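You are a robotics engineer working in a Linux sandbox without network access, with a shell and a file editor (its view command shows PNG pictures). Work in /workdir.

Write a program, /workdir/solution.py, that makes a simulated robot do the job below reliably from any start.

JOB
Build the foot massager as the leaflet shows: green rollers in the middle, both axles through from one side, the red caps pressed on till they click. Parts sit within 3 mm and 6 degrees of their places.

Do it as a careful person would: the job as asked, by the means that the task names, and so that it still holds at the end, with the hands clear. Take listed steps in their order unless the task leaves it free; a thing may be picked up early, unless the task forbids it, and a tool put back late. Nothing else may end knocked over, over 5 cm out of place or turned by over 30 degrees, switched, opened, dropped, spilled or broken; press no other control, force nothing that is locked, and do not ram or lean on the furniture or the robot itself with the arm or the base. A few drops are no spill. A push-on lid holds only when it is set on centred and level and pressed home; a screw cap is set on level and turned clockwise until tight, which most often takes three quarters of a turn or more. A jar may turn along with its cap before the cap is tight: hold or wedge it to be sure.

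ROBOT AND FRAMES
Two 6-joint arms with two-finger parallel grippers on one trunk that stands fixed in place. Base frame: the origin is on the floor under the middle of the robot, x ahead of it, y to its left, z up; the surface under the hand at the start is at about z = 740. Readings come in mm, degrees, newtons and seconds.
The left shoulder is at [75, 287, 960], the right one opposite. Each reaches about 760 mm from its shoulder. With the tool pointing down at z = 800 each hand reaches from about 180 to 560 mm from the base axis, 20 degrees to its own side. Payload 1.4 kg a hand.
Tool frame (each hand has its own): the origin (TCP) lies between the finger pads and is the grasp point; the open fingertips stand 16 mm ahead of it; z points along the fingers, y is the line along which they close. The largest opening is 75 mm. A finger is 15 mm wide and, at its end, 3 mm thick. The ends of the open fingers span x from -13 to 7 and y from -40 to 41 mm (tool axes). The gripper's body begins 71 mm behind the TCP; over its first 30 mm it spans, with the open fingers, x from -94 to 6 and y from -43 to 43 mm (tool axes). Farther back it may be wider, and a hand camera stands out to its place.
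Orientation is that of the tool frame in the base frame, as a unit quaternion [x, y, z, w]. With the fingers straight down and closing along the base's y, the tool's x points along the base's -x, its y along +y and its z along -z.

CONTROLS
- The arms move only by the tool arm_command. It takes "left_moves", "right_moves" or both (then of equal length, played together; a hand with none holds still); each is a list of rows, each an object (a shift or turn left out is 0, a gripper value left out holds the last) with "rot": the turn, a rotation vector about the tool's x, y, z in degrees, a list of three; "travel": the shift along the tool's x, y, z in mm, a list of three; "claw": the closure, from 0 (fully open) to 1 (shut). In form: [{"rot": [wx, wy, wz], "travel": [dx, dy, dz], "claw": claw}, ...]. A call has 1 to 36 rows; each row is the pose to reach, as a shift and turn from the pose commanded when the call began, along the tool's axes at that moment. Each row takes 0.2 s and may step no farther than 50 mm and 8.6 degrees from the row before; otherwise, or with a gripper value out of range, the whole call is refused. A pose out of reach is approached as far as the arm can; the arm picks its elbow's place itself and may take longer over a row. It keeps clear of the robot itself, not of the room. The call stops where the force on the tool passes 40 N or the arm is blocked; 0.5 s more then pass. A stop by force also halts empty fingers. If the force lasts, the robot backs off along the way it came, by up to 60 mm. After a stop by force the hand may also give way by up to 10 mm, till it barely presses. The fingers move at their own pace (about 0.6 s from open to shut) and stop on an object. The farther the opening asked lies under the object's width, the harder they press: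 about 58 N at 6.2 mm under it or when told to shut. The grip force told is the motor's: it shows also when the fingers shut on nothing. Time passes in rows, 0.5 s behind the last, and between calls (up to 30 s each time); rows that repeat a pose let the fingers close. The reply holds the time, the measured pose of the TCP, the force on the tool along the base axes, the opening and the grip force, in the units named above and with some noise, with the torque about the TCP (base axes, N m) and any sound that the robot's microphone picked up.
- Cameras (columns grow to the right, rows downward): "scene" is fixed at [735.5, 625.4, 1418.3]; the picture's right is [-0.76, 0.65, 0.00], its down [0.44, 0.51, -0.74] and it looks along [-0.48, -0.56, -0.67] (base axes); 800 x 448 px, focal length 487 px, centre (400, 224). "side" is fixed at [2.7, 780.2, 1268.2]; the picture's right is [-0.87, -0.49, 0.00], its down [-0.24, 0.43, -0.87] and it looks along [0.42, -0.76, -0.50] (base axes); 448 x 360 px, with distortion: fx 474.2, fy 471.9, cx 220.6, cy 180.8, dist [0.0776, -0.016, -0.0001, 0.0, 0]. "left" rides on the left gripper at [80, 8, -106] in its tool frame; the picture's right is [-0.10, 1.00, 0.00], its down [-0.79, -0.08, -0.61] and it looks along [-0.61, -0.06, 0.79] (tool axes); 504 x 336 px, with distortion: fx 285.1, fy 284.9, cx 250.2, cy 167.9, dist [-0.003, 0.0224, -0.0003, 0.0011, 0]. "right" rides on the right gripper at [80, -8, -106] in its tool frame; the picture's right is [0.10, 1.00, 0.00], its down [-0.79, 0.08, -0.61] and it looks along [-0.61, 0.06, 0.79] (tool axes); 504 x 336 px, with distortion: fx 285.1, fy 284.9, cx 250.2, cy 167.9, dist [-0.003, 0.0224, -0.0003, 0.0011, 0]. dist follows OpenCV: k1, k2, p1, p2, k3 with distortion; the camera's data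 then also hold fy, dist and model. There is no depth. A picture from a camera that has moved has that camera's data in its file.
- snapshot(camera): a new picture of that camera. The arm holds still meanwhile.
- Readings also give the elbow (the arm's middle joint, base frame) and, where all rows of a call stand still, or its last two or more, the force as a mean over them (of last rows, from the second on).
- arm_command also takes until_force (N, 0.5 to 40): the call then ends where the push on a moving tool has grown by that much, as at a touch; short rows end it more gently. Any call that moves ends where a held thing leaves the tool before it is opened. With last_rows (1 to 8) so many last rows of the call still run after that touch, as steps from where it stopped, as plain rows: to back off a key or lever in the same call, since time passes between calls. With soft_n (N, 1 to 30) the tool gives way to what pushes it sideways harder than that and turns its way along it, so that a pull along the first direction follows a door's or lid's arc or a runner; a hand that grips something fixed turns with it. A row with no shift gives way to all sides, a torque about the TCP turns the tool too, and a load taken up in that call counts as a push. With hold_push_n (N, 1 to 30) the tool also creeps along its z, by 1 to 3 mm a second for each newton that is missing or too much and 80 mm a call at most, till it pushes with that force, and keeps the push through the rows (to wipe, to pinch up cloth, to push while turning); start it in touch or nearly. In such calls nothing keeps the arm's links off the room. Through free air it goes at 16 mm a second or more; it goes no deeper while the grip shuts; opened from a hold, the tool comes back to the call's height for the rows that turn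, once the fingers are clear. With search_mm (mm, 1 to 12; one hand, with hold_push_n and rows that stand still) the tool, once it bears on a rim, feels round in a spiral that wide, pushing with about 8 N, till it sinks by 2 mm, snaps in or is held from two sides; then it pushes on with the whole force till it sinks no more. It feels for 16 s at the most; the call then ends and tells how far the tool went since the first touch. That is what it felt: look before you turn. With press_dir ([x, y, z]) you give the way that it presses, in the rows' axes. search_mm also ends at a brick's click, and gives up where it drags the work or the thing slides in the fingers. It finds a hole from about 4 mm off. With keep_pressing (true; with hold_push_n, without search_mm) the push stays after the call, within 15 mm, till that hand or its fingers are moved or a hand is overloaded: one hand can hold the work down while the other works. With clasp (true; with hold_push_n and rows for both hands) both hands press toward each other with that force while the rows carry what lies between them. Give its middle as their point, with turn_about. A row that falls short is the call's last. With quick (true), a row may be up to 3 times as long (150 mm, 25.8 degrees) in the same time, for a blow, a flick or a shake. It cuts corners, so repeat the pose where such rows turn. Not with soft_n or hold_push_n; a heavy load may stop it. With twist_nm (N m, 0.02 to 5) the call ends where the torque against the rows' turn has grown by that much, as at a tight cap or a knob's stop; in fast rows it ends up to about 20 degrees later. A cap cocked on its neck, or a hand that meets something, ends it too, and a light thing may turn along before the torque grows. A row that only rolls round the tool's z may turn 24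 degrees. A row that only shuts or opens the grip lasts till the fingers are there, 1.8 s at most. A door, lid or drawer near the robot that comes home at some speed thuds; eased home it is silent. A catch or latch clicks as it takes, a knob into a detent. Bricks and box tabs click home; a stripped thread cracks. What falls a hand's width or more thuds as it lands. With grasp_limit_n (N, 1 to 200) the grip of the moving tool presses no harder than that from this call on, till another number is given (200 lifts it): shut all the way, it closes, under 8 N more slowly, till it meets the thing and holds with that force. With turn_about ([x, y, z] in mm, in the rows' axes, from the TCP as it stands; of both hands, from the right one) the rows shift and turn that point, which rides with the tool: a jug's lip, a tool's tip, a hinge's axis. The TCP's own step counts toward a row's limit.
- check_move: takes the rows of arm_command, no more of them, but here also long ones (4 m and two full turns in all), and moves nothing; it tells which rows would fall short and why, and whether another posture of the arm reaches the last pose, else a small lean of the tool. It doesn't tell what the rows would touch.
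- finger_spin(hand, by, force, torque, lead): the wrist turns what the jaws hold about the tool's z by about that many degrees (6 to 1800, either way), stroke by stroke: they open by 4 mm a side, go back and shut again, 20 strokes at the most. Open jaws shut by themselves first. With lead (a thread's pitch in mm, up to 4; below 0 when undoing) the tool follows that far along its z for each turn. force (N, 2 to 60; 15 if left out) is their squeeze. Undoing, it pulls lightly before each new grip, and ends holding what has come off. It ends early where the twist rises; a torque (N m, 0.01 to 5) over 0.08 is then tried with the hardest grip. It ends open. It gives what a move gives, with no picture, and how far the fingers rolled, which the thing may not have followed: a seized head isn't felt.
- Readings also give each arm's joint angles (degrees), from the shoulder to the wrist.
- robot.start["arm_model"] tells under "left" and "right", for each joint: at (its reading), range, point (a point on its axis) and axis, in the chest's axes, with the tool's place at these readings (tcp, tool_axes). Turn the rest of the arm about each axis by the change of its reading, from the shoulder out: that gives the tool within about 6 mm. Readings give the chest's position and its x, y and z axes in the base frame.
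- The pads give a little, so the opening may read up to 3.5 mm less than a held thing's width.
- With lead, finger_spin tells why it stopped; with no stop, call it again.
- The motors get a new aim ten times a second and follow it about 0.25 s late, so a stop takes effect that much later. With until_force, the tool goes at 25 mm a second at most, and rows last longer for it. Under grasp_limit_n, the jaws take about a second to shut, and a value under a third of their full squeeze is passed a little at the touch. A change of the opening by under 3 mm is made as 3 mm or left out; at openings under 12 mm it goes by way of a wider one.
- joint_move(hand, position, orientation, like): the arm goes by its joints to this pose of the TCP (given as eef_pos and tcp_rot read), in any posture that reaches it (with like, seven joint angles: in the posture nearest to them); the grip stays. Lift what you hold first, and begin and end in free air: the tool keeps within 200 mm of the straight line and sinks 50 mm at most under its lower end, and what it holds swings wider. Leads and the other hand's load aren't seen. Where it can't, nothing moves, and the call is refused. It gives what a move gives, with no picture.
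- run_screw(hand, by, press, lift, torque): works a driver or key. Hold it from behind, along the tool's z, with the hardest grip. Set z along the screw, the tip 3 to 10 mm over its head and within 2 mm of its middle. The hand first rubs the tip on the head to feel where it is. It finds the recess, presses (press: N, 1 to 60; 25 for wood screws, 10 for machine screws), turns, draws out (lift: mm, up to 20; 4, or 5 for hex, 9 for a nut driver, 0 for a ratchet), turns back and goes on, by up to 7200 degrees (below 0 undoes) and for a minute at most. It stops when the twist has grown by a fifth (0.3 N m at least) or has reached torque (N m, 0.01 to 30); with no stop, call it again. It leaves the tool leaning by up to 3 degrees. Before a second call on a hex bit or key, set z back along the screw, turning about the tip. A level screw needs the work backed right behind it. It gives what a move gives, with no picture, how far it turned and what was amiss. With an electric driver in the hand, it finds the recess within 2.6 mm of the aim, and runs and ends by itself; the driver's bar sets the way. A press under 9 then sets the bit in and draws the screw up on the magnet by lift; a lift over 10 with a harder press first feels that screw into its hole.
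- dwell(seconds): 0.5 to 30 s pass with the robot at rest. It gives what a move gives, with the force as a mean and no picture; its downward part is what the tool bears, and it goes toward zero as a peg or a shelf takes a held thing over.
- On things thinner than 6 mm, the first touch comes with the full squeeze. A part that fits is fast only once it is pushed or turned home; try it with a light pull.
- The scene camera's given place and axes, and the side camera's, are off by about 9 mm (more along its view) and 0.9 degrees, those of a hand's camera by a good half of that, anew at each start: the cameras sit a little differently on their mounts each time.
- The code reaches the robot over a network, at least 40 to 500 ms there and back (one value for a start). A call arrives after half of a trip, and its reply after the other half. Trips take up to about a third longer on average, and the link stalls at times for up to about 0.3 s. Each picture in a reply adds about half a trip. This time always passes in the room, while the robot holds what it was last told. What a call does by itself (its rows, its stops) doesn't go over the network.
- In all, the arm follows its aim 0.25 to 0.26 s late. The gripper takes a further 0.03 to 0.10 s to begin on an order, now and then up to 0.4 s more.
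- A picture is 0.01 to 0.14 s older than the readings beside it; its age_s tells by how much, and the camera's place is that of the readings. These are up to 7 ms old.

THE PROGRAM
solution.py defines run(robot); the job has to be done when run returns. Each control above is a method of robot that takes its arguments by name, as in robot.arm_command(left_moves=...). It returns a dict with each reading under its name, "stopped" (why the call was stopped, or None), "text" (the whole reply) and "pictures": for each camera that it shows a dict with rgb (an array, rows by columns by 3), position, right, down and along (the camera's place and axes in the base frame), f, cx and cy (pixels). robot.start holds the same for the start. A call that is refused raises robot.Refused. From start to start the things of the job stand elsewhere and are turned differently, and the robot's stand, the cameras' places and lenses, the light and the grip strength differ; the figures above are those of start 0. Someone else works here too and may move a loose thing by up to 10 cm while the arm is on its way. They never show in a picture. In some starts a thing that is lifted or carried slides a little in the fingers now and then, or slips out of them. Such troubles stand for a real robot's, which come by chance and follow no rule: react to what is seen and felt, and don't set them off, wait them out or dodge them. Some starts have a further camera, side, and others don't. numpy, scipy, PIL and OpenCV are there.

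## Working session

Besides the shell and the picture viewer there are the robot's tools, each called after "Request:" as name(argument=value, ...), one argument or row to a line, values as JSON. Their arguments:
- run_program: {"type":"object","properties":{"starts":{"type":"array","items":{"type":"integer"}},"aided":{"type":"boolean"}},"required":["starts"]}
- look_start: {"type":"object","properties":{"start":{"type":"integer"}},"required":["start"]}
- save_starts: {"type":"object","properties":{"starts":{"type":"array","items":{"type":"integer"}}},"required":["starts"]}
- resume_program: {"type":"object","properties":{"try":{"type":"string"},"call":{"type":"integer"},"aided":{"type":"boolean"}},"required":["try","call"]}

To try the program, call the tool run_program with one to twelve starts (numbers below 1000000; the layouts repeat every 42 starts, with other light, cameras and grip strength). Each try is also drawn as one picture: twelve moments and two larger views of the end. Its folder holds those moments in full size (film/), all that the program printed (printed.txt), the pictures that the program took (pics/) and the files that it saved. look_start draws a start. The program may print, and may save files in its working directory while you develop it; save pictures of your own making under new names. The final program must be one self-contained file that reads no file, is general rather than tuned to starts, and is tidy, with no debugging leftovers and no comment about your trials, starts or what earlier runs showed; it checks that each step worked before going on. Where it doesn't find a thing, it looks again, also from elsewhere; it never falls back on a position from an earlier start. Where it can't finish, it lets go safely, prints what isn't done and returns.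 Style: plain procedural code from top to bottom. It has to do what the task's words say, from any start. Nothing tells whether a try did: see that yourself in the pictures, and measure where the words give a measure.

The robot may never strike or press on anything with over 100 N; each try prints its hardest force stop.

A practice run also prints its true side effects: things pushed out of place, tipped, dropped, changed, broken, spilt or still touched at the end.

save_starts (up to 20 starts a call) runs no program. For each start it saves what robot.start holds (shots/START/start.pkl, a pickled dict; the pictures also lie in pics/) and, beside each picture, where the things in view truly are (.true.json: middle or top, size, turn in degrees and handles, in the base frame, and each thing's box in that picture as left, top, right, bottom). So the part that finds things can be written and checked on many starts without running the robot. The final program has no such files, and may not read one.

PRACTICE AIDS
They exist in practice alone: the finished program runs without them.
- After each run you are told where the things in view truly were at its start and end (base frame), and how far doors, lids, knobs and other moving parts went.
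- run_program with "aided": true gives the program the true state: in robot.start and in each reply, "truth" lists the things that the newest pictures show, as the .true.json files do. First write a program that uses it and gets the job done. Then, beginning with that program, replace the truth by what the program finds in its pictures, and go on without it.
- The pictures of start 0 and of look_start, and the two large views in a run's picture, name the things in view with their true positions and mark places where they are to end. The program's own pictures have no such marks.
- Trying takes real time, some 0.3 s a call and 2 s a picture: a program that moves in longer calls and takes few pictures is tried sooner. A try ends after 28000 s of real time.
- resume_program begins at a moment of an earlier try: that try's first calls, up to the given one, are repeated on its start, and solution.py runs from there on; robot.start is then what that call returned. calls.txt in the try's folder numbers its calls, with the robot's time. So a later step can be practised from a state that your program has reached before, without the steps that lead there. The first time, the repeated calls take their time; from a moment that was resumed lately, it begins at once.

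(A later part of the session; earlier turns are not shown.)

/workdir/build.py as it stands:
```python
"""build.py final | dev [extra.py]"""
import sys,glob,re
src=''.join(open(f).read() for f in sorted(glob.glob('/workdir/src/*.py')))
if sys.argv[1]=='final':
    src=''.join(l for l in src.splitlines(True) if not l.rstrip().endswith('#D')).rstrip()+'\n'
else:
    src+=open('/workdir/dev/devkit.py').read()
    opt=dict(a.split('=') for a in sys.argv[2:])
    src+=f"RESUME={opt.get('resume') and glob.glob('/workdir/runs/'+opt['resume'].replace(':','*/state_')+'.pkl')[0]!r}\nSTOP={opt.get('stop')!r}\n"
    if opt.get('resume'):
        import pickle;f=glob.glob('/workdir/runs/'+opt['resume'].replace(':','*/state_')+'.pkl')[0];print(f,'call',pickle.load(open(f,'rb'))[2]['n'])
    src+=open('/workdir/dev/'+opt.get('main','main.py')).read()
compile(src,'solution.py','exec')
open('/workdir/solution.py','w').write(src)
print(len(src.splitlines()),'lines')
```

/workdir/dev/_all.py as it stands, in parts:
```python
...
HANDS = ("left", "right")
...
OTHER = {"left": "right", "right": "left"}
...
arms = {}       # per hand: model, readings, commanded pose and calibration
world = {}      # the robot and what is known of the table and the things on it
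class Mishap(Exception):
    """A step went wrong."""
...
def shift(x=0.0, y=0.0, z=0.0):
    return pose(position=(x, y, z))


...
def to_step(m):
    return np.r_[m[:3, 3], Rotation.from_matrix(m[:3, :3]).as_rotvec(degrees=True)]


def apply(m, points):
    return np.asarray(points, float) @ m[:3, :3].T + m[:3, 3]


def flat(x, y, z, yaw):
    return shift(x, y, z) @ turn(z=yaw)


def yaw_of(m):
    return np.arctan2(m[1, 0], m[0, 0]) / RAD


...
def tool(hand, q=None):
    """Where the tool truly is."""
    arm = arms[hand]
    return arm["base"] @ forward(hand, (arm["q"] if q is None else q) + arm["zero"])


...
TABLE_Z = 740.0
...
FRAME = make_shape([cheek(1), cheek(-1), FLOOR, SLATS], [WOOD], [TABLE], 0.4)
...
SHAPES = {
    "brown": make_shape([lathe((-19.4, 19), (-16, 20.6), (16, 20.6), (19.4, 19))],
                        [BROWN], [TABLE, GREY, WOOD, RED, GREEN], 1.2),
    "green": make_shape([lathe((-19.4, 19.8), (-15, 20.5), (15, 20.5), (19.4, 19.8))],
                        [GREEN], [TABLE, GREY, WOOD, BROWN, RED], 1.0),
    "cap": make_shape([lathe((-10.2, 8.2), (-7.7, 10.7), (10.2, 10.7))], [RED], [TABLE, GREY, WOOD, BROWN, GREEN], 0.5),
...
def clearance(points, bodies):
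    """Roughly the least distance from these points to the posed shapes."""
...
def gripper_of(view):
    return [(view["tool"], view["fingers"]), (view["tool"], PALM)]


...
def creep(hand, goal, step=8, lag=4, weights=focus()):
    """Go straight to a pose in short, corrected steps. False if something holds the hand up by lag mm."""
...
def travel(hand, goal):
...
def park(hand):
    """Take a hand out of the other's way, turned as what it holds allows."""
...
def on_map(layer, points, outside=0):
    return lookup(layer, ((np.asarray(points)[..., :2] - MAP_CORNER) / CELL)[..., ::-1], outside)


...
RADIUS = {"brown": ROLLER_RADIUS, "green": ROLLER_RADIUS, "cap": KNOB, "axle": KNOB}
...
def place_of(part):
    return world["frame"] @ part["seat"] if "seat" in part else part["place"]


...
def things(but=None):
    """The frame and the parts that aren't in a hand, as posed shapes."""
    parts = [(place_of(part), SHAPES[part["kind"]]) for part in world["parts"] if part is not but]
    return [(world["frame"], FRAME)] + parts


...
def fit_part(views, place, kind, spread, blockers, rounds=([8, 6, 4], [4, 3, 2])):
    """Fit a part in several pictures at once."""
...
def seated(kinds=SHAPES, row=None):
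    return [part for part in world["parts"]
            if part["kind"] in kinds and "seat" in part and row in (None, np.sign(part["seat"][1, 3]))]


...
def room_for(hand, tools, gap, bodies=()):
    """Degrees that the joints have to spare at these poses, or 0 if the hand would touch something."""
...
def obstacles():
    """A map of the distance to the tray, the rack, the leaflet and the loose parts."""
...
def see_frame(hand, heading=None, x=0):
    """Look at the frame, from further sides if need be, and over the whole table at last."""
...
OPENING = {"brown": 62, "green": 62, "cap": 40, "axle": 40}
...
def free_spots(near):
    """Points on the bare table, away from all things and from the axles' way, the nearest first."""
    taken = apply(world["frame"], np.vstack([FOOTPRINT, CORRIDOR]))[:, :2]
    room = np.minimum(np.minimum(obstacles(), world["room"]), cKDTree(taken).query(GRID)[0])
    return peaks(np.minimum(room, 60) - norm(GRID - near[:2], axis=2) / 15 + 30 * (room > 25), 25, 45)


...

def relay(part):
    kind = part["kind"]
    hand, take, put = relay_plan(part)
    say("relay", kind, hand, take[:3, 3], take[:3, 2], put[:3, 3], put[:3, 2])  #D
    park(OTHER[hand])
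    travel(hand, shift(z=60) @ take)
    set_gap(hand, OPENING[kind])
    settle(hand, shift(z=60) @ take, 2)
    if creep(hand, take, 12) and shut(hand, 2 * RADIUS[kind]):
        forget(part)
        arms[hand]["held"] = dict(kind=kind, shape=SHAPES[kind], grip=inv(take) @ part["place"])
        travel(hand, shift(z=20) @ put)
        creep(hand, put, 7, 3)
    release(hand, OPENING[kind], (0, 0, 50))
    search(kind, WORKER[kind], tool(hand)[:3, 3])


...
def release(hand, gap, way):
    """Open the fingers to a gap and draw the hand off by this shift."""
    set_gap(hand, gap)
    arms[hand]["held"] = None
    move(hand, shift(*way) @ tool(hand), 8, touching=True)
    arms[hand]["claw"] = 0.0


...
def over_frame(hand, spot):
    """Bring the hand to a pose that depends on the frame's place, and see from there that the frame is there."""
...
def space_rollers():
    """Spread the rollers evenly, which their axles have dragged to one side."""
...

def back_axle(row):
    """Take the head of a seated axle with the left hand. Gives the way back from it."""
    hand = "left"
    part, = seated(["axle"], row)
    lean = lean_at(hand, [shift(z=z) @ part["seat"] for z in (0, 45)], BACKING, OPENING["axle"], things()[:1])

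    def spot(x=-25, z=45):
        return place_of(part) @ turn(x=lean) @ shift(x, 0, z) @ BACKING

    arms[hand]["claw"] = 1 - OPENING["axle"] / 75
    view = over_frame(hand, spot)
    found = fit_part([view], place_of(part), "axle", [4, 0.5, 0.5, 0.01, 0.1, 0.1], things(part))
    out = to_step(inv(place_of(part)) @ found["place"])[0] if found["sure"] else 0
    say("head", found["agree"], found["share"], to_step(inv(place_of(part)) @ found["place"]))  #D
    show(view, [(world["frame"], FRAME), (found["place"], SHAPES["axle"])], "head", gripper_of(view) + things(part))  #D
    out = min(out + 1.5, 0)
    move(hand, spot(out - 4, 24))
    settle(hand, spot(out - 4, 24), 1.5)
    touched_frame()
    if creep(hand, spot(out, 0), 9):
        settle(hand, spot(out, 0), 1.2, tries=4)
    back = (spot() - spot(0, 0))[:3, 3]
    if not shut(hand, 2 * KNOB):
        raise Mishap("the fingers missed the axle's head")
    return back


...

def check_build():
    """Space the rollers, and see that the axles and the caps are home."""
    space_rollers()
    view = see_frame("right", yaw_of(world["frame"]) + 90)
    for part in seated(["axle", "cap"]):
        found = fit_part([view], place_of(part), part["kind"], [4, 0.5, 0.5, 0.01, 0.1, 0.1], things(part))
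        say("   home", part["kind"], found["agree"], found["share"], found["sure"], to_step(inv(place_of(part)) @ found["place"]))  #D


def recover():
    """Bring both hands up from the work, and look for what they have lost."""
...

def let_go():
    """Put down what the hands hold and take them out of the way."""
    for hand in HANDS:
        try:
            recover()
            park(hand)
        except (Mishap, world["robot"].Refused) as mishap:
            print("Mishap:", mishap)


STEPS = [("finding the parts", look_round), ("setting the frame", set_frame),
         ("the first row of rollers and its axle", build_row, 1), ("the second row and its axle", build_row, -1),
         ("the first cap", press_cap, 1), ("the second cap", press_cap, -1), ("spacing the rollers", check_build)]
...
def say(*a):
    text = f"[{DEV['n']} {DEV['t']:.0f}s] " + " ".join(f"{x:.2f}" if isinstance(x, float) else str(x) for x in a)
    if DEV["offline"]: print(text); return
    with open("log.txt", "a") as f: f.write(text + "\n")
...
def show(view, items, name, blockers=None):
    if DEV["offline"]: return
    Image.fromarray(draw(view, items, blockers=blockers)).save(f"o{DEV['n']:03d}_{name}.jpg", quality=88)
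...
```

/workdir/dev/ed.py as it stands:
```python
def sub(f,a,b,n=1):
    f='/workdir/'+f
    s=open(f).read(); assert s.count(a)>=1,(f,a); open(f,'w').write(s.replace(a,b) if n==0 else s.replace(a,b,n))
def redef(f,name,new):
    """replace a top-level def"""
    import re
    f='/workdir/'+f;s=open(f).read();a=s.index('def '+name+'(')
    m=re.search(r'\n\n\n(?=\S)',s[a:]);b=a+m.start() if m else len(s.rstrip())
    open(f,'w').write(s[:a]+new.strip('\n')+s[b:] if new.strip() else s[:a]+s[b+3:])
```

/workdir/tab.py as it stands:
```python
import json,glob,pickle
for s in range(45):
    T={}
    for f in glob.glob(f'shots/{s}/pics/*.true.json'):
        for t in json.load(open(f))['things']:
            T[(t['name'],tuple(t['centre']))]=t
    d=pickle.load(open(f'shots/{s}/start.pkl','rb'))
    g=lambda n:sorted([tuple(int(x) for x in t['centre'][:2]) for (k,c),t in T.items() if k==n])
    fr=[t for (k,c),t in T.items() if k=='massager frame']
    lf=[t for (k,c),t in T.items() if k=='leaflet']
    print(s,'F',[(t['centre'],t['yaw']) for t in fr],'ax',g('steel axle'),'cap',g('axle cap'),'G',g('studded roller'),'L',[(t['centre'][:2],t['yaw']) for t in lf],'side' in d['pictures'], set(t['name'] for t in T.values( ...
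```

```bash
cd /workdir && grep -h -e '   home' runs/02[5-8]*/log.txt; ls runs | tail -12; python3 tab.py | head -50; python3 build.py dev
```

```text
[640 1035s]    home axle 8 1.00 0 [-0.1 -0.  -0.   0.  -0.   0. ]
[640 1035s]    home axle 18 1.00 1 [-0.2 -0.  -0.  -0.  -0.   0. ]
[640 1035s]    home cap 15 1.00 1 [ 0.3 -0.   0.  -0.   0.   0. ]
[640 1035s]    home cap 19 1.00 1 [ 0.1 -0.1  0.  -0.  -0.   0. ]
019_start0
020_start0
021_start0
022_start0
023_start0
024_start0
025_start0
026_start0
027_start2
027_start20
027_start7
028_start20
0 F [([426.0, 309.0, 767.0], 79.0)] ax [(254, 271), (308, 271)] cap [(291, -271), (291, -211)] G [(351, -170), (426, -310)] L [([659.0, 95.0], -93.0)] True 
1 F [([559.0, 242.0, 767.0], 47.0)] ax [(304, 221), (358, 221)] cap [(341, -321), (341, -261)] G [(401, -220), (476, -360)] L [([657.0, -132.0], -94.0)] True 
2 F [([285.0, -29.0, 767.0], 35.0)] ax [(253, 271), (307, 271)] cap [(291, -271), (291, -211)] G [(351, -170), (426, -310)] L [([598.0, 3.0], -95.0)] True 
3 F [([488.0, 35.0, 767.0], 18.0)] ax [(354, 321), (408, 321)] cap [(391, -221), (391, -120)] G [(451, -120), (526, -260)] L [] True 
4 F [([476.0, -39.0, 767.0], 142.0)] ax [(353, 221), (407, 221)] cap [(391, -321), (391, -261)] G [(451, -220), (526, -360)] L [] True 
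5 F [([421.0, 209.0, 767.0], -85.0)] ax [(304, 421), (358, 421)] cap [(341, -121), (341, -61)] G [(401, -20), (476, -160)] L [([668.0, 219.0], -96.0)] True 
6 F [([483.0, 37.0, 767.0], -29.0)] ax [(304, 321), (358, 321)] cap [(341, -221), (341, -161)] G [(401, -120), (476, -260)] L [] True 
7 F [([487.0, 57.0, 767.0], -81.0)] ax [(354, 321), (408, 321)] cap [(391, -161), (396, -265)] G [(451, -120), (526, -260)] L [] True 
8 F [([468.0, 174.0, 767.0], 7.0)] ax [(304, 221), (358, 221)] cap [(333, -219), (341, -321)] G [(401, -220), (476, -360)] L [] True 
9 F [([391.0, 137.0, 767.0], 77.0)] ax [(304, 371), (358, 371)] cap [(341, -111), (351, -213)] G [(401, -70), (476, -210)] L [([651.0, 202.0], -88.0)] True 
10 F [([487.0, -1.0, 767.0], -104.0)] ax [(404, 221), (458, 221)] cap [(441, -321), (441, -261)] G [(501, -220), (576, -360)] L [] True 
11 F [([490.0, -38.0, 767.0], 168.0)] ax [(404, 221), (458, 221)] cap [(441, -321), (441, -261)] G [(501, -220), (576, -360)] L [] True 
12 F [([500.0, 104.0, 767.0], 27.0)] ax [(404, 321), (458, 321)] cap [(441, -221), (441, -161)] G [(501, -120), (576, -260)] L [] True 
13 F [([522.0, 98.0, 767.0], 90.0)] ax [(404, 321), (458, 321)] cap [(441, -221), (441, -161)] G [(501, -120), (576, -260)] L [] True 
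14 F [([480.0, 1.0, 767.0], 72.0)] ax [(404, 221), (458, 221)] cap [(438, -363), (441, -261)] G [(501, -220), (576, -360)] L [] True 
15 F [([355.0, 111.0, 767.0], -147.0)] ax [(304, 321), (358, 321)] cap [(334, -113), (341, -221)] G [(401, -120), (476, -260)] L [([707.0, 198.0], -78.0)] True 
16 F [([516.0, 52.0, 767.0], -157.0)] ax [(404, 271), (458, 271)] cap [(441, -271), (441, -211)] G [(501, -170), (576, -310)] L [] True 
17 F [([483.0, 278.0, 767.0], -22.0)] ax [(304, 421), (358, 421)] cap [(341, -121), (341, -61)] G [(401, -20), (476, -160)] L [([760.0, 180.0], -82.0)] True 
18 F [([447.0, 35.0, 767.0], 31.0)] ax [(304, 271), (358, 271)] cap [(341, -271), (341, -211)] G [(401, -170), (476, -310)] L [] True 
19 F [([428.0, -11.0, 767.0], 125.0)] ax [(304, 221), (358, 221)] cap [(341, -321), (341, -261)] G [(401, -220), (476, -360)] L [] True 
20 F [([490.0, 105.0, 767.0], -136.0)] ax [(454, 321), (508, 321)] cap [(491, -221), (491, -161)] G [(551, -120), (626, -260)] L [] True 
21 F [([428.0, 59.0, 767.0], -17.0)] ax [(304, 271), (358, 271)] cap [(331, -165), (341, -211)] G [(401, -170), (476, -310)] L [] True 
22 F [([479.0, 127.0, 767.0], -12.0)] ax [(404, 421), (458, 421)] cap [(441, -121), (441, -61)] G [(501, -20), (576, -160)] L [] True 
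23 F [([528.0, -15.0, 767.0], 88.0)] ax [(404, 271), (458, 271)] cap [(441, -271), (441, -211)] G [(501, -170), (576, -310)] L [] True 
24 F [([463.0, 63.0, 767.0], 85.0)] ax [(254, 371), (308, 371)] cap [(291, -171), (291, -111)] G [(351, -70), (426, -210)] L [([684.0, 199.0], -94.0)] True 
25 F [([427.0, 30.0, 767.0], 95.0)] ax [(303, 221), (357, 221)] cap [(341, -321), (341, -261)] G [(401, -220), (476, -360)] L [] True 
26 F [([358.0, 176.0, 767.0], 168.0)] ax [(254, 371), (308, 371)] cap [(291, -171), (291, -111)] G [(351, -70), (426, -210)] L [([662.0, 70.0], -100.0)] True 
27 F [([364.0, 99.0, 767.0], -8.0)] ax [(254, 321), (308, 321)] cap [(291, -221), (291, -161)] G [(351, -120), (426, -260)] L [([639.0, 205.0], -100.0)] True 
28 F [([485.0, 46.0, 767.0], -100.0)] ax [(304, 271), (358, 271)] cap [(332, -312), (341, -211)] G [(401, -170), (476, -310)] L [] True 
29 F [([462.0, 154.0, 767.0], 54.0)] ax [(353, 371), (407, 371)] cap [(385, -211), (391, -111)] G [(451, -70), (526, -210)] L [] True 
30 F [([601.0, 170.0, 767.0], 41.0)] ax [(404, 221), (458, 221)] cap [(441, -321), (441, -261)] G [(501, -220), (576, -360)] L [] True 
31 F [([549.0, 67.0, 767.0], -12.0)] ax [(354, 371), (408, 371)] cap [(391, -171), (391, -111)] G [(451, -70), (526, -210)] L [] True 
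32 F [([373.0, 86.0, 767.0], 167.0)] ax [(304, 371), (358, 371)] cap [(341, -111), (349, -63)] G [(401, -70), (476, -210)] L [([644.0, 201.0], -88.0)] True 
33 F [([376.0, 42.0, 767.0], 157.0)] ax [(354, 271), (408, 271)] cap [(391, -271), (391, -211)] G [(451, -170), (526, -310)] L [] True 
34 F [([324.0, -5.0, 767.0], 20.0)] ax [(253, 221), (307, 221)] cap [(291, -321), (291, -261)] G [(351, -220), (426, -360)] L [] True 
35 F [([507.0, 43.0, 767.0], -140.0)] ax [(404, 271), (458, 271)] cap [(441, -271), (441, -211)] G [(501, -170), (576, -310)] L [] True 
36 F [([508.0, 194.0, 767.0], -165.0)] ax [(304, 321), (358, 321)] cap [(341, -221), (341, -161)] G [(401, -120), (476, -260)] L [] True 
37 F [([524.0, 300.0, 767.0], -82.0)] ax [(304, 371), (358, 371)] cap [(341, -171), (341, -111)] G [(401, -70), (476, -210)] L [([744.0, 168.0], -96.0)] True 
38 F [([537.0, 250.0, 767.0], -5.0)] ax [(353, 371), (407, 371)] cap [(391, -171), (391, -111)] G [(451, -70), (526, -210)] L [([755.0, 251.0], -94.0)] True 
39 F [([310.0, -7.0, 767.0], 162.0)] ax [(304, 271), (358, 271)] cap [(341, -271), (341, -211)] G [(401, -170), (476, -310)] L [] True 
40 F [([468.0, 292.0, 767.0], 87.0)] ax [(303, 371), (357, 371)] cap [(341, -171), (341, -111)] G [(401, -70), (476, -210)] L [([688.0, 242.0], -98.0)] True 
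41 F [([557.0, -14.0, 767.0], -112.0)] ax [(404, 271), (458, 271)] cap [(441, -271), (441, -211)] G [(501, -170), (576, -310)] L [] True 
42 F [([426.0, 309.0, 767.0], 79.0)] ax [(254, 271), (308, 271)] cap [(291, -271), (291, -211)] G [(351, -170), (426, -310)] L [([659.0, 95.0], -93.0)] True 
43 F [([559.0, 242.0, 767.0], 47.0)] ax [(304, 221), (358, 221)] cap [(341, -321), (341, -261)] G [(401, -220), (476, -360)] L [([657.0, -132.0], -94.0)] True 
44 F [([285.0, -29.0, 767.0], 35.0)] ax [(254, 271), (308, 271)] cap [(291, -271), (291, -211)] G [(351, -170), (426, -310)] L [([598.0, 3.0], -95.0)] True 
2070 lines
```

```bash
cd /workdir && cat dev/ed.py && cat > /tmp/e1.py <<'EOF'
import sys; sys.path.insert(0,'/workdir/dev')
from ed import *
sub('i_handling', '''def relay(part):''', '''def put_down(hand):
    """Lay what a hand holds on a free part of the table."""
    held = arms[hand]["held"]
    corners = np.vstack([corners for corners, _ in held["shape"]["solids"]])
    line_of_part = np.linspace(corners.min(0), corners.max(0), 20) * [1, 0, 0]
    room = np.minimum(obstacles(), world["room"])
    for spot, yaw in itertools.product(free_spots(tool(hand)[:3, 3]), (-90, 90, -45, 45, 0, 180, -135, 135)):
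        place = flat(*spot, TABLE_Z + RADIUS[held["kind"]] + 2, yaw)
        put, points = place @ inv(held["grip"]), apply(place, line_of_part)
        if on_map(room, points).min() > 8 and clearance(points, things()) > 8 \\
                and room_for(hand, [put, shift(z=60) @ put], OPENING[held["kind"]], things()) > 5:
            travel(hand, shift(z=20) @ put)
            creep(hand, put, 7, 3)
            release(hand, OPENING[held["kind"]], (0, 0, 50))
            return
    raise Mishap("there is no place to lay the " + held["kind"] + " part down")


def relay(part):''')
redef('k_main', 'let_go', '''def let_go():
    """Put down what the hands hold and take them out of the way."""
    for hand in HANDS:
        try:
            recover()
            if arms[hand]["held"]:
                park(OTHER[hand])
                put_down(hand)
            park(hand)
        except (Mishap, world["robot"].Refused) as mishap:
            print("Mishap:", mishap)
''')
redef('k_main', 'check_build', '''def check_build():
    """Space the rollers, and see that the axles and the caps are home."""
    space_rollers()
    for hand, kind, x in (("left", "axle", -70), ("right", "cap", 70)):
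        view = see_frame(hand, yaw_of(world["frame"]) + 90, x)
        for part in seated([kind]):
            out = stands_out(view, part)
            if out is None or abs(out) > 3:
                raise Mishap("the " + kind + " part isn't home")
''')
sub('j_steps', '''def back_axle(row):''', '''def stands_out(view, part):
    """How far a seated axle or cap is seen from its place, along its own x, or None if it isn't seen."""
    found = fit_part([view], place_of(part), part["kind"], [4, 0.5, 0.5, 0.01, 0.1, 0.1], things(part))
    say("   home", part["kind"], found["agree"], found["share"], found["sure"], to_step(inv(place_of(part)) @ found["place"]))  #D
    show(view, [(world["frame"], FRAME), (found["place"], SHAPES[part["kind"]])], "home", gripper_of(view) + things(part))  #D
    return to_step(inv(place_of(part)) @ found["place"])[0] if found["sure"] else None


def back_axle(row):''')
sub('j_steps', '''    view = over_frame(hand, spot)
    found = fit_part([view], place_of(part), "axle", [4, 0.5, 0.5, 0.01, 0.1, 0.1], things(part))
    out = to_step(inv(place_of(part)) @ found["place"])[0] if found["sure"] else 0
    say("head", found["agree"], found["share"], to_step(inv(place_of(part)) @ found["place"]))  #D
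    show(view, [(world["frame"], FRAME), (found["place"], SHAPES["axle"])], "head", gripper_of(view) + things(part))  #D
    out = min(out + 1.5, 0)
''', '''    out = min((stands_out(over_frame(hand, spot), part) or 0) + 1.5, 0)
''')
EOF
python3 /tmp/e1.py && python3 build.py dev
```

```text
def sub(f,a,b,n=1):
    f='/workdir/'+f
    s=open(f).read(); assert s.count(a)>=1,(f,a); open(f,'w').write(s.replace(a,b) if n==0 else s.replace(a,b,n))
def redef(f,name,new):
    """replace a top-level def"""
    import re
    f='/workdir/'+f;s=open(f).read();a=s.index('def '+name+'(')
    m=re.search(r'\n\n\n(?=\S)',s[a:]);b=a+m.start() if m else len(s.rstrip())
    open(f,'w').write(s[:a]+new.strip('\n')+s[b:] if new.strip() else s[:a]+s[b+3:])Traceback (most recent call last):
  File "/tmp/e1.py", line 3, in <module>
    sub('i_handling', '''def relay(part):''', '''def put_down(hand):
    ~~~^^^^^^^^^^^^^^^^^^^^^^^^^^^^^^^^^^^^^^^^^^^^^^^^^^^^^^^^^^^^^
        """Lay what a hand holds on a free part of the table."""
        ^^^^^^^^^^^^^^^^^^^^^^^^^^^^^^^^^^^^^^^^^^^^^^^^^^^^^^^^
    ...<15 lines>...
    
    
    def relay(part):''')
    ^^^^^^^^^^^^^^^^^^^^
  File "/workdir/dev/ed.py", line 3, in sub
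    s=open(f).read(); assert s.count(a)>=1,(f,a); open(f,'w').write(s.replace(a,b) if n==0 else s.replace(a,b,n))
      ~~~~^^^
FileNotFoundError: [Errno 2] No such file or directory: '/workdir/i_handling'
```

```bash
cd /workdir && sed -i "s#f='/workdir/'+f#f='/workdir/'+(f if '.' in f else 'src/'+f+'.py')#" dev/ed.py && python3 /tmp/e1.py && python3 build.py dev
```

```text
2096 lines
```

Request:
run_program(
  starts=[2,7,1,30,14,37],
  aided=true,
)

```text
start 2: the program ran to its end; ended at 1248 s after 860 calls; force stops 0; side effects: none; picture: runs/029_start2/film.png
truly, at the start (base frame, mm): massager frame middle [285.0, -29.0, 767.0], turned 35.0 degrees; ribbed roller middle [426.0, -170.0, 772.0], turned 65.0 degrees; studded roller middle [426.0, -310.0, 772.0], turned -96.0 degrees; ribbed roller middle [351.0, -240.0, 772.0], turned -145.0 degrees; ribbed roller middle [351.0, -310.0, 772.0], turned -158.0 degrees; studded roller middle [351.0, -170.0, 772.0], turned -12.0 degrees; ribbed roller middle [426.0, -240.0, 772.0], turned -95.0 degrees; steel axle middle [253.0, 271.0, 760.0], turned 0.0 degrees; steel axle middle [307.0, 271.0, 760.0], turned 0.0 degrees; axle cap middle [291.0, -211.0, 761.0], turned 90.0 degrees; axle cap middle [291.0, -271.0, 761.0], turned 90.0 degrees; leaflet middle [598.0, 3.0, 873.0], turned -95.0 degrees
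truly, at the end (base frame, mm): massager frame middle [335.0, -16.0, 767.0], turned 74.0 degrees; ribbed roller middle [378.0, 15.0, 774.0], turned -16.0 degrees; studded roller middle [303.0, -7.0, 774.0], turned -16.0 degrees; ribbed roller middle [292.0, -46.0, 774.0], turned 164.0 degrees; ribbed roller middle [355.0, -64.0, 774.0], turned 164.0 degrees; studded roller middle [367.0, -24.0, 774.0], turned -16.0 degrees; ribbed roller middle [314.0, 32.0, 774.0], turned -16.0 degrees; steel axle middle [304.0, -4.0, 775.0], turned -16.0 degrees; steel axle middle [367.0, -22.0, 775.0], turned -16.0 degrees; axle cap middle [342.0, -108.0, 775.0], turned 164.0 degrees; axle cap middle [279.0, -90.0, 775.0], turned 164.0 degrees
Mishap: the brown part has slipped out
Mishap: the brown part had to be laid afresh
Mishap: the cap hasn't clicked
BUILT

start 7: the program ran to its end; ended at 1035 s after 720 calls; force stops 0; side effects: none; picture: runs/029_start7/film.png
truly, at the start (base frame, mm): massager frame middle [487.0, 57.0, 767.0], turned -81.0 degrees; ribbed roller middle [526.0, -120.0, 772.0], turned 65.0 degrees; studded roller middle [526.0, -260.0, 772.0], turned -96.0 degrees; ribbed roller middle [451.0, -190.0, 772.0], turned -145.0 degrees; ribbed roller middle [451.0, -260.0, 772.0], turned -158.0 degrees; studded roller middle [451.0, -120.0, 772.0], turned -12.0 degrees; ribbed roller middle [526.0, -190.0, 772.0], turned -96.0 degrees; steel axle middle [354.0, 321.0, 760.0], turned 0.0 degrees; steel axle middle [408.0, 321.0, 760.0], turned 0.0 degrees; axle cap middle [391.0, -161.0, 761.0], turned 90.0 degrees; axle cap middle [396.0, -265.0, 759.0], turned -91.0 degrees
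truly, at the end (base frame, mm): massager frame middle [428.0, 32.0, 767.0], turned -108.0 degrees; ribbed roller middle [472.0, 59.0, 774.0], turned -18.0 degrees; studded roller middle [397.0, 41.0, 774.0], turned -18.0 degrees; ribbed roller middle [447.0, -18.0, 774.0], turned -18.0 degrees; ribbed roller middle [384.0, 2.0, 774.0], turned -18.0 degrees; studded roller middle [460.0, 21.0, 774.0], turned -18.0 degrees; ribbed roller middle [409.0, 79.0, 774.0], turned -18.0 degrees; steel axle middle [398.0, 44.0, 775.0], turned -18.0 degrees; steel axle middle [461.0, 24.0, 775.0], turned -18.0 degrees; axle cap middle [433.0, -61.0, 775.0], turned 161.0 degrees; axle cap middle [370.0, -41.0, 775.0], turned 162.0 degrees
BUILT

start 1: the program ran to its end; ended at 1264 s after 696 calls; force stops 0; side effects: none; picture: runs/029_start1/film.png
truly, at the start (base frame, mm): massager frame middle [559.0, 242.0, 767.0], turned 47.0 degrees; ribbed roller middle [476.0, -220.0, 772.0], turned 65.0 degrees; studded roller middle [476.0, -360.0, 772.0], turned -96.0 degrees; ribbed roller middle [401.0, -290.0, 772.0], turned -145.0 degrees; ribbed roller middle [401.0, -360.0, 772.0], turned -158.0 degrees; studded roller middle [401.0, -220.0, 772.0], turned -12.0 degrees; ribbed roller middle [476.0, -290.0, 772.0], turned -96.0 degrees; steel axle middle [304.0, 221.0, 760.0], turned 0.0 degrees; steel axle middle [358.0, 221.0, 760.0], turned 0.0 degrees; axle cap middle [341.0, -261.0, 761.0], turned 90.0 degrees; axle cap middle [341.0, -321.0, 761.0], turned 90.0 degrees; leaflet middle [657.0, -132.0, 873.0], turned -94.0 degrees
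truly, at the end (base frame, mm): massager frame middle [375.0, -61.0, 767.0], turned 70.0 degrees; ribbed roller middle [420.0, -34.0, 774.0], turned -20.0 degrees; studded roller middle [344.0, -50.0, 774.0], turned -20.0 degrees; ribbed roller middle [392.0, -111.0, 774.0], turned -20.0 degrees; ribbed roller middle [329.0, -89.0, 774.0], turned -20.0 degrees; studded roller middle [406.0, -72.0, 774.0], turned -20.0 degrees; ribbed roller middle [357.0, -12.0, 774.0], turned -20.0 degrees; steel axle middle [344.0, -48.0, 775.0], turned -20.0 degrees; steel axle middle [406.0, -71.0, 775.0], turned -20.0 degrees; axle cap middle [376.0, -155.0, 775.0], turned 160.0 degrees; axle cap middle [314.0, -132.0, 775.0], turned 160.0 degrees; leaflet middle [657.0, -132.0, 873.0], turned -94.0 degrees
Mishap: the brown part isn't where it was
BUILT

start 30: the program ran to its end; ended at 1177 s after 709 calls; force stops 0; side effects: none; picture: runs/029_start30/film.png
truly, at the start (base frame, mm): massager frame middle [601.0, 170.0, 767.0], turned 41.0 degrees; ribbed roller middle [576.0, -220.0, 772.0], turned 65.0 degrees; studded roller middle [576.0, -360.0, 772.0], turned -96.0 degrees; ribbed roller middle [501.0, -290.0, 772.0], turned -145.0 degrees; ribbed roller middle [501.0, -360.0, 772.0], turned -158.0 degrees; studded roller middle [501.0, -220.0, 772.0], turned -12.0 degrees; ribbed roller middle [576.0, -290.0, 772.0], turned -96.0 degrees; steel axle middle [404.0, 221.0, 760.0], turned 0.0 degrees; steel axle middle [458.0, 221.0, 760.0], turned 0.0 degrees; axle cap middle [441.0, -261.0, 761.0], turned 90.0 degrees; axle cap middle [441.0, -321.0, 761.0], turned 90.0 degrees
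truly, at the end (base frame, mm): massager frame middle [442.0, -56.0, 767.0], turned 63.0 degrees; ribbed roller middle [490.0, -35.0, 774.0], turned -27.0 degrees; studded roller middle [412.0, -41.0, 774.0], turned 153.0 degrees; ribbed roller middle [452.0, -108.0, 774.0], turned -27.0 degrees; ribbed roller middle [393.0, -78.0, 774.0], turned 153.0 degrees; studded roller middle [471.0, -71.0, 774.0], turned -27.0 degrees; ribbed roller middle [431.0, -4.0, 774.0], turned 153.0 degrees; steel axle middle [413.0, -38.0, 775.0], turned -27.0 degrees; steel axle middle [472.0, -68.0, 775.0], turned -27.0 degrees; axle cap middle [431.0, -148.0, 775.0], turned 152.0 degrees; axle cap middle [372.0, -118.0, 775.0], turned 152.0 degrees
Mishap: the cap part isn't where it was
BUILT

start 14: the program ran to its end; ended at 1354 s after 727 calls; force stops 0; side effects: none; picture: runs/029_start14/film.png
truly, at the start (base frame, mm): massager frame middle [480.0, 1.0, 767.0], turned 72.0 degrees; ribbed roller middle [576.0, -220.0, 772.0], turned 65.0 degrees; studded roller middle [576.0, -360.0, 772.0], turned -96.0 degrees; ribbed roller middle [501.0, -290.0, 772.0], turned -145.0 degrees; ribbed roller middle [501.0, -360.0, 772.0], turned -158.0 degrees; studded roller middle [501.0, -220.0, 772.0], turned -12.0 degrees; ribbed roller middle [576.0, -290.0, 772.0], turned -96.0 degrees; steel axle middle [404.0, 221.0, 760.0], turned 0.0 degrees; steel axle middle [458.0, 221.0, 760.0], turned 0.0 degrees; axle cap middle [441.0, -261.0, 761.0], turned 90.0 degrees; axle cap middle [438.0, -363.0, 759.0], turned -80.0 degrees
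truly, at the end (base frame, mm): massager frame middle [454.0, -83.0, 767.0], turned 68.0 degrees; ribbed roller middle [498.0, -61.0, 774.0], turned -22.0 degrees; studded roller middle [423.0, -71.0, 774.0], turned 158.0 degrees; ribbed roller middle [469.0, -134.0, 774.0], turned -22.0 degrees; ribbed roller middle [408.0, -108.0, 774.0], turned 158.0 degrees; studded roller middle [484.0, -98.0, 774.0], turned -22.0 degrees; ribbed roller middle [438.0, -34.0, 775.0], turned 158.0 degrees; steel axle middle [425.0, -66.0, 775.0], turned -22.0 degrees; steel axle middle [489.0, -85.0, 775.0], turned -22.0 degrees; axle cap middle [393.0, -220.0, 750.0], turned 74.0 degrees; axle cap middle [438.0, -363.0, 759.0], turned -80.0 degrees
Mishap: the brown part isn't where it was
Mishap: the cap hasn't clicked
Mishap: the cap hasn't clicked
Mishap: the cap hasn't clicked
Mishap: the cap hasn't clicked
Mishap: the frame isn't where it was
Mishap: the frame isn't where it was
Mishap: there is no free way for the right hand
Mishap: the right hand was stopped on its way
Mishap: there is no free way for the right hand
NOT DONE cap1

start 37: the program ran to its end; ended at 1378 s after 921 calls; force stops 0; side effects: none; picture: runs/029_start37/film.png
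truly, at the start (base frame, mm): massager frame middle [524.0, 300.0, 767.0], turned -82.0 degrees; ribbed roller middle [476.0, -70.0, 772.0], turned 65.0 degrees; studded roller middle [476.0, -210.0, 772.0], turned -96.0 degrees; ribbed roller middle [401.0, -140.0, 772.0], turned -145.0 degrees; ribbed roller middle [401.0, -210.0, 772.0], turned -158.0 degrees; studded roller middle [401.0, -70.0, 772.0], turned -12.0 degrees; ribbed roller middle [476.0, -140.0, 772.0], turned -96.0 degrees; steel axle middle [304.0, 371.0, 760.0], turned 0.0 degrees; steel axle middle [358.0, 371.0, 760.0], turned 0.0 degrees; axle cap middle [341.0, -111.0, 761.0], turned 90.0 degrees; axle cap middle [341.0, -171.0, 761.0], turned 90.0 degrees; leaflet middle [744.0, 168.0, 873.0], turned -96.0 degrees
truly, at the end (base frame, mm): massager frame middle [339.0, 78.0, 767.0], turned -112.0 degrees; ribbed roller middle [384.0, 101.0, 774.0], turned -22.0 degrees; studded roller middle [307.0, 88.0, 774.0], turned -22.0 degrees; ribbed roller middle [354.0, 28.0, 774.0], turned -22.0 degrees; ribbed roller middle [292.0, 52.0, 774.0], turned -22.0 degrees; studded roller middle [368.0, 64.0, 774.0], turned -22.0 degrees; ribbed roller middle [322.0, 124.0, 774.0], turned -22.0 degrees; steel axle middle [309.0, 93.0, 775.0], turned -22.0 degrees; steel axle middle [370.0, 68.0, 775.0], turned -22.0 degrees; axle cap middle [275.0, -39.0, 751.0], turned 0.0 degrees; axle cap middle [341.0, -171.0, 761.0], turned 90.0 degrees
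Mishap: the brown part isn't where it was
Mishap: the green part isn't where it was
Mishap: the brown part isn't where it was
Mishap: the green part isn't where it was
Mishap: the cap part isn't where it was
Mishap: the cap hasn't clicked
Mishap: the cap hasn't clicked
Mishap: the cap hasn't clicked
Mishap: the cap hasn't clicked
Mishap: the cap hasn't clicked
Mishap: the cap hasn't clicked
Mishap: the cap hasn't clicked
Mishap: the cap hasn't clicked
NOT DONE cap1
```

```bash
cd /workdir && ./lg 029_start14 | sed -n '/STRAYXX/p;/TRUTH.*thought/,$p' | cut -c1-230 | head -120
```

```text
[499 965s] TRUTH frame [464.0, -61.0, 767.0] 250.0 stee[ -3.8 -33.3  35. ] stee[-5.3 32.1 35. ] axle[117.2  28.8  65. ] thought [116.2  29.3  66. ]
[501 970s] frame seen left 146 0.99 [-1.7  0.3  0.6  0.5  0.   0.2]
[501 970s]    home axle 42 1.00 1 [-3.3  0.1  0.1  0.  -0.   0. ]
[504 975s]    settle left [1.8 2.8 1.1]
[508 981s]    settle left [1.6 1.2]
[509 982s] shut left 21.10
[513 988s]    settle right [1.4 2.3 0.8 0.3]
[517 994s]    settle right [2.7 1.5]
[519 996s] squeeze 4 True [ 1.6 -1.2  0.4  0.  -0.1 -0.3] [-7.   1.6  3.   0.6  1.1  0.8] -10.75 [-3.7, 5.0, -1.4] [0.0, -1.9, -0.7]
[520 998s] squeeze 6 True [ 3.7 -2.6  0.6 -0.1 -0.1 -0.5] [-11.    0.3   3.9   0.5   0.8   0.9] -2.32 [-2.1, 6.5, -1.6] [-4.1, -4.0, -0.6]
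[521 999s] squeeze 8 True [ 4.7 -3.1  0.7 -0.1 -0.1 -0.5] [-11.7  -0.1   4.1   0.4  -0.2   0.2] 3.79 [-1.6, 10.3, 1.0] [-4.8, -5.9, -0.7]
[522 1001s] squeeze 10 True [ 5.6 -3.7  0.6 -0.2  0.  -0.6] [-12.2  -0.2   4.2   0.3  -0.2   0.2] 5.67 [-2.1, 13.0, 1.4] [-5.5, -7.8, -0.5]
[523 1002s] squeeze 12 True [ 6.2 -4.   0.6 -0.1  0.  -0.7] [-12.5  -0.2   4.2   0.4  -0.4   0.3] 7.14 [1.4, 13.9, 1.2] [-7.4, -9.8, 0.4]
[524 1004s] squeeze 14 True [ 6.8 -4.2 -0.4 -0.2  0.4 -0.6] [-12.9  -0.2   4.3   0.3  -0.3   0.1] 8.05 [-1.2, 16.4, 1.8] [-8.0, -10.8, 0.7]
[525 1005s] squeeze 16 True [ 7.7 -4.4 -0.3 -0.1  0.5 -0.6] [-13.7  -0.2   4.    0.3  -0.6  -0. ] 9.15 [5.9, 17.6, 2.8] [-8.5, -12.0, 1.2]
[526 1006s] squeeze 18 True [ 8.3 -4.7 -0.3 -0.2  0.5 -0.6] [-14.2  -0.2   4.    0.1  -0.7   0. ] 10.80 [3.1, 20.7, 2.6] [-9.7, -15.6, 2.1]
[527 1008s] squeeze 20 True [ 8.9 -4.8 -1.  -0.3  0.7 -0.6] [-14.7  -0.1   4.1   0.1  -0.7  -0. ] 11.99 [2.6, 23.1, 3.8] [-7.9, -17.9, 2.4]
[528 1009s] squeeze 22 True [ 9.4 -5.1 -1.3 -0.3  0.9 -0.6] [-15.2   0.1   3.9   0.3  -0.8   0.1] 13.01 [3.2, 24.7, 3.5] [-11.3, -19.2, 4.0]
[529 1010s] TEXT ['stopped in row 2 (left hand): the arm was blocked (hand on something outside); the commanded pose is now the measured one']
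[529 1010s] HALT stopped in row 2 (left hand): the arm was blocked (hand on something outside); the commanded pose is now the measured one []
[529 1010s] squeeze 24 False [ 3.8 -1.5 -8.2 -0.1  2.7 -0. ] [-8.9  0.2  2.3  0.6 -2.7 -0.4] 14.18 [0.7, 0.9, -0.9] [-0.9, -0.9, 0.5]
[530 1013s] MISHAP the cap hasn't clicked 
 ['  File "solution.py", line 1875, in press_cap', '    raise Mishap("the cap hasn\'t clicked")'] frame [462.0, -62.0, 767.0] 250.0 ribb[-36.7  33.5  35. ] stud[  3.4 -32.8  34. ] ribb[41.2 
[538 1026s] frame seen right 134 0.95 [ 1.2 -0.4  0.   0.2  0.  -0.1]
[538 1026s]    look left 0 12 0 1
[540 1031s]    look left 0 0 15 1
[542 1036s] frame seen left 93 0.70 [ 0.2  0.   0.8 -0.2  0.1 -0.1]
[542 1036s] frame seen left 143 0.83 [ 1.4 -0.9 -0.1  0.5 -0.4 -0. ]
[542 1036s] held seen 0 2 37 0.95 2 [ 0.4 -0.   0.3 -0.  -1.1 -0.1]
[542 1036s] TRUTH frame [462.0, -62.0, 767.0] 250.0 stee[ -4.2 -32.4  35. ] stee[-5.6 33.1 35. ] axle[111.7  32.2  63. ]94 thought [110.3  32.2  64.4]
[544 1040s] frame seen left 146 0.97 [-0.4 -0.   0.8  0.3  0.  -0.1]
[544 1040s]    home axle 43 1.00 1 [-4.1  0.   0.1 -0.  -0.  -0. ]
[549 1048s]    settle left [5.  4.7 3.  2.8 1.3]
[556 1058s]    settle left [2.4 1.8 1.7 1.7 0.5]
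[557 1060s] shut left 20.90
[566 1073s]    settle right [2.9 1.4 1.8 1.3 1.3 1.4 1.5 1.2 1.3]
[569 1077s]    settle right [2.  1.5]
[571 1079s] squeeze 4 True [ 1.4 -1.2  0.6  0.  -0.2 -0.2] [-1.3 -0.5  0.3 -0.1  0.2 -0. ] -9.16 [1.7, 4.7, 0.5] [-1.7, -3.1, 0.5]
[572 1081s] squeeze 6 True [ 5.2 -1.9  1.2  0.2 -0.2 -0.5] [-10.    0.3   4.    0.6   1.3   0.7] -6.59 [1.8, 5.7, 1.4] [-2.0, -3.8, -0.6]
[573 1082s] squeeze 8 True [ 6.3 -2.7  1.7  0.  -0.3 -0.5] [-11.    0.3   4.1   0.4   0.1   0.1] 5.76 [-0.5, 10.4, 0.4] [-6.7, -7.2, -0.2]
[574 1084s] squeeze 10 True [ 7.2 -3.1  1.9  0.1 -0.3 -0.6] [-11.7   0.2   4.3   0.3  -0.2   0.1] 8.11 [6.6, 9.8, 0.5] [-6.4, -9.7, -1.0]
[575 1085s] squeeze 12 True [ 7.8 -3.3  1.6  0.  -0.2 -0.6] [-12.2   0.1   4.3   0.1  -0.3   0.2] 9.76 [5.0, 12.5, 1.4] [-8.9, -11.3, 1.1]
[576 1086s] squeeze 14 True [ 8.4 -3.4  1.6  0.1 -0.1 -0.6] [-12.7  -0.    4.3  -0.   -0.4   0.1] 10.89 [1.3, 16.0, 1.3] [-7.9, -13.3, 1.7]
[577 1088s] squeeze 16 True [ 9.2 -3.8  1.3  0.1  0.1 -0.7] [-13.1   0.1   4.3   0.   -0.5  -0. ] 11.97 [7.6, 16.6, 3.2] [-7.3, -15.1, 2.0]
[578 1089s] squeeze 18 True [ 9.8 -3.6 -0.   0.1  0.5 -0.5] [-13.9  -0.    4.2   0.1  -1.    0.1] 13.32 [5.6, 18.9, 3.0] [-10.6, -17.3, 2.4]
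[579 1090s] squeeze 20 True [10.5 -4.3  0.1  0.   0.5 -0.7] [-14.3  -0.1   4.    0.2  -1.2  -0.1] 14.81 [2.2, 22.4, 1.4] [-8.6, -18.8, 2.4]
[580 1092s] HALT None ['left hand out of reach, approached as far as the arm can: row 1 (row 1: the arm would meet the other arm; short by 9.0 mm and 1.0 degrees)']
[580 1092s] squeeze 22 False [10.5 -3.7 -0.6  0.   0.9 -0.5] [-15.2  -0.1   4.3   0.2  -1.   -0.1] 16.05 [10.7, 19.7, 2.1] [-9.6, -20.3, 4.5]
[581 1094s] MISHAP the cap hasn't clicked 
 ['  File "solution.py", line 1875, in press_cap', '    raise Mishap("the cap hasn\'t clicked")'] frame [462.0, -63.0, 767.0] 250.0 ribb[-36.3  32.5  35. ] stud[  3.4 -32.8  34. ] ribb[42.5 
[584 1099s]    settle right [11.2 11.6 11.7]
[584 1099s] creep held up 0 3 [ 3.3 11.2 -0.5]
[585 1102s] TEXT ['stopped in row 8 (right hand): the arm was blocked; the commanded pose is now the measured one']
[585 1102s] HALT stopped in row 8 (right hand): the arm was blocked; the commanded pose is now the measured one []
[589 1109s] frame seen right 161 0.89 [20.4 -8.   0.3  0.2 -0.  -2.9]
[591 1113s] frame seen right 139 0.91 [ 0.7  1.3  0.1  0.2 -0.1 -0.2]
[591 1113s]    look left 0 12 0 1
[593 1118s]    look left 0 0 15 1
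[595 1123s] frame seen left 93 0.71 [ 0.5 -0.1  0.8 -0.6  0.4 -0. ]
[595 1123s] frame seen left 142 0.83 [ 1.4 -1.  -0.2  0.4 -0.3 -0. ]
[595 1123s] held seen 0 2 36 1.00 2 [-0.7  0.  -1.1 -0.  -0.3 -0. ]
[595 1123s] TRUTH frame [448.0, -79.0, 767.0] 247.0 stee[ -7.9 -32.7  35. ] stee[-13.1  33.5  35. ] axle[110.9  33.   67. ]88 thought [110.2  33.   67.7]
[597 1127s] frame seen left 137 0.96 [-0.4  0.1  0.5  0.1 -0.  -0.1]
[597 1127s]    home axle 23 0.55 0 [-2.1  0.1 -0.1 -0.   0.  -0. ]
[600 1133s]    settle left [5.2 4.2 1.2]
[604 1139s]    settle left [2.1 1.2]
[605 1140s] shut left 20.90
[614 1153s]    settle right [1.9 1.5 2.5 3.3 2.6 2.  2.4 2.6 1.8]
[617 1158s]    settle right [4.1 2.9 3.2]
[617 1158s] creep held up 0 1 [2.2 4.  2.4]
[618 1159s] squeeze 4 True [ 1.4 -0.8  0.9  0.1 -0.1 -0.2] [-9.1  2.5  4.1  0.7  2.   0.7] -12.43 [3.9, 4.8, 0.5] [-2.2, -2.3, -1.6]
[619 1160s] squeeze 6 True [ 2.3 -0.6 -0.1  0.1  0.2 -0.1] [-10.2   1.9   4.7   0.3   1.   -0.3] -2.35 [3.2, 6.6, 1.5] [-4.4, -5.7, 0.1]
[620 1162s] squeeze 8 True [ 3.  -1.4 -0.3  0.1  0.4 -0.2] [-10.7   2.1   4.7   0.4   0.6  -0.3] -0.15 [6.4, 8.7, 2.3] [-6.6, -7.0, 0.0]
[621 1163s] squeeze 10 True [ 3.5 -1.2 -1.5  0.   0.8 -0. ] [-11.4   2.    5.1   0.5   0.4  -0.2] 1.07 [5.8, 10.2, 1.9] [-6.7, -8.3, 0.7]
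[622 1164s] squeeze 12 True [ 4.  -1.2 -3.  -0.   1.1  0. ] [-12.2   2.    5.4   0.6   0.3  -0.1] 2.45 [-0.8, 14.7, 1.7] [-5.7, -10.0, 0.4]
[623 1166s] squeeze 14 True [ 4.9 -1.7 -2.9  0.   1.2 -0.1] [-12.5   1.9   5.2   0.4  -0.2  -0.2] 3.79 [5.1, 14.5, 2.6] [-7.3, -10.6, 0.9]
[624 1167s] squeeze 16 True [ 5.6 -1.6 -2.9  0.   1.2 -0.1] [-13.1   1.9   5.4   0.5  -0.2  -0.3] 5.07 [5.7, 17.0, 3.0] [-5.5, -12.8, 2.1]
[625 1169s] squeeze 18 True [ 6.2 -1.8 -3.5  0.   1.4 -0. ] [-13.9   1.6   5.7   0.5  -0.2  -0.2] 6.27 [7.4, 18.4, 2.7] [-7.6, -14.6, 2.9]
[626 1170s] squeeze 20 True [ 7.2 -2.5 -3.5 -0.   1.4 -0.1] [-14.3   1.5   5.8   0.5  -0.2  -0.3] 7.80 [5.8, 20.1, 2.9] [-9.3, -17.1, 2.9]
[627 1171s] squeeze 22 True [ 7.6 -2.3 -4.2 -0.1  1.7 -0. ] [-15.3   1.3   5.8   0.7  -0.6  -0.2] 9.16 [4.4, 23.4, 3.9] [-11.4, -18.3, 3.4]
[628 1172s] TEXT ['stopped in row 1 (left hand): the arm was blocked (hand on something outside); the commanded pose is now the measured one']
[628 1172s] HALT stopped in row 1 (left hand): the arm was blocked (hand on something outside); the commanded pose is now the measured one []
[628 1172s] squeeze 24 False [  0.7   2.3 -12.8   0.2   3.8   0.7] [-7.1 -1.7  2.4  0.2 -2.8 -0.6] 10.64 [1.0, 0.5, -0.4] [-0.2, -0.2, 1.0]
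[629 1175s] MISHAP the cap hasn't clicked 
 ['  File "solution.py", line 1875, in press_cap', '    raise Mishap("the cap hasn\'t clicked")'] frame [448.0, -80.0, 767.0] 247.0 ribb[-42.3  33.1  34. ] stud[ -1.2 -33.1  34. ] ribb[36.1 
[634 1184s] frame seen right 132 0.90 [ 0.2 -0.3 -0.1  0.2 -0.1  0.1]
[634 1184s]    look left 0 12 0 1
[636 1190s]    look left 0 0 15 1
[638 1194s] frame seen left 89 0.71 [ 0.6  0.8  0.8 -0.  -0.2 -0.2]
[638 1194s] frame seen left 143 0.84 [ 0.7 -0.2 -0.2  0.5 -0.2  0. ]
[638 1194s] held seen 0 2 35 1.00 2 [-0.6 -0.2 -0.  -0.  -0.2 -0. ]
[638 1194s] TRUTH frame [448.0, -80.0, 767.0] 247.0 stee[ -8.8 -33.1  35. ] stee[-15.   32.7  35. ] axle[109.8  35.7  66. ]87 thought [109.7  36.2  65.9]
[640 1199s] frame seen left 121 0.93 [-0.4  0.3  0.5  0.1 -0.  -0.1]
[640 1199s]    home axle 24 0.56 1 [-5.2  0.1 -0.2 -0.   0.   0. ]
[649 1212s]    settle left [8.9 7.8 5.5 3.3 5.1 4.6 4.4 2.9 4.2]
[653 1218s]    settle left [4.5 4.3 3.7]
[658 1225s]    settle left [2.9 2.9 2.3 2.3 2.3]
[659 1226s] shut left 20.90
[668 1239s]    settle right [2.2 2.1 2.1 1.7 1.6 2.4 2.  2.  1.9]
[670 1242s]    settle right [2.3 1.9]
[672 1245s]    settle right [2.7 1.2]
[674 1248s]    settle right [3.2 1.6]
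[675 1249s] squeeze 4 True [ 3.5 -1.3  0.7  0.2 -0.3 -0.3] [-5.9  0.4  2.4  0.1  1.3  0.5] -6.12 [2.5, 3.2, 1.6] [-1.6, -2.5, -1.1]
[676 1250s] squeeze 6 True [ 4.2 -1.2  1.   0.3 -0.4 -0.2] [-6.6 -0.2  2.4 -0.2  1.  -0.3] 3.03 [1.3, 7.0, 1.0] [-4.1, -6.1, -1.0]
[677 1252s] squeeze 8 True [ 5.  -1.3  1.2  0.3 -0.3 -0.2] [-6.8 -0.3  3.   0.   0.  -0.2] 4.42 [2.2, 8.8, 0.9] [-6.2, -7.1, -0.6]
[678 1253s] squeeze 10 True [ 5.6 -2.   1.2  0.3 -0.3 -0.4] [-7.3 -0.3  3.3  0.1 -0.5 -0.3] 5.68 [2.3, 11.6, 0.6] [-4.9, -8.6, -1.2]
[679 1254s] squeeze 12 True [ 6.5 -2.3  0.7  0.   0.  -0.3] [-7.7 -0.4  3.7  0.2 -0.7 -0.6] 6.84 [4.6, 12.3, 1.0] [-5.2, -11.0, -0.5]
[680 1256s] squeeze 14 True [ 7.1 -2.7  0.1  0.1  0.2 -0.3] [-8.3 -0.5  3.7  0.1 -0.6 -0.5] 8.22 [5.5, 14.4, 2.1] [-6.0, -12.2, 0.0]
[681 1257s] squeeze 16 True [ 7.8 -2.8 -0.3 -0.   0.3 -0.3] [-9.  -0.6  3.7  0.2 -0.6 -0.4] 9.36 [2.2, 17.3, 1.2] [-7.0, -13.8, 0.1]
[682 1259s] squeeze 18 True [ 8.5 -3.2 -1.  -0.   0.6 -0.4] [-9.5 -0.7  3.8  0.2 -0.7 -0.3] 10.82 [2.6, 19.4, 1.4] [-9.2, -15.2, -0.9]
[683 1260s] squeeze 20 True [ 9.1 -3.9 -0.8 -0.   0.6 -0.5] [-10.5  -0.8   3.1  -0.1  -0.7  -0.3] 12.02 [5.5, 20.6, 1.3] [-12.0, -17.1, 0.5]
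[684 1261s] HALT None ['left hand out of reach, approached as far as the arm can: row 1 (row 1: the arm would meet the other arm; short by 8.0 mm and 1.0 degrees)']
[684 1261s] squeeze 22 False [ 9.1 -3.5 -1.6 -0.2  0.8 -0.3] [-11.2  -0.8   3.1   0.3  -1.2  -0.2] 13.71 [5.4, 21.6, 2.1] [-12.0, -18.9, 0.6]
[685 1264s] MISHAP the cap hasn't clicked 
 ['  File "solution.py", line 1875, in press_cap', '    raise Mishap("the cap hasn\'t clicked")'] frame [447.0, -80.0, 767.0] 247.0 ribb[-41.4  33.5  35. ] stud[ -1.6 -32.2  34. ] ribb[36.6 
[688 1268s]    settle right [11.4 12.  11.5]
[688 1268s] creep held up 0 3 [ 4.4 10.6 -0.4]
[693 1277s] frame seen right 76 0.79 [-1.4  5.2  0.9  0.2  0.2  1.3]
[695 1281s] frame seen right 66 0.77 [-0.  -0.2  0.3  0.2  0.1 -0.2]
[697 1285s] frame seen right 73 0.80 [ 1.5  1.4  0.3  0.2  0.1 -0.7]
```

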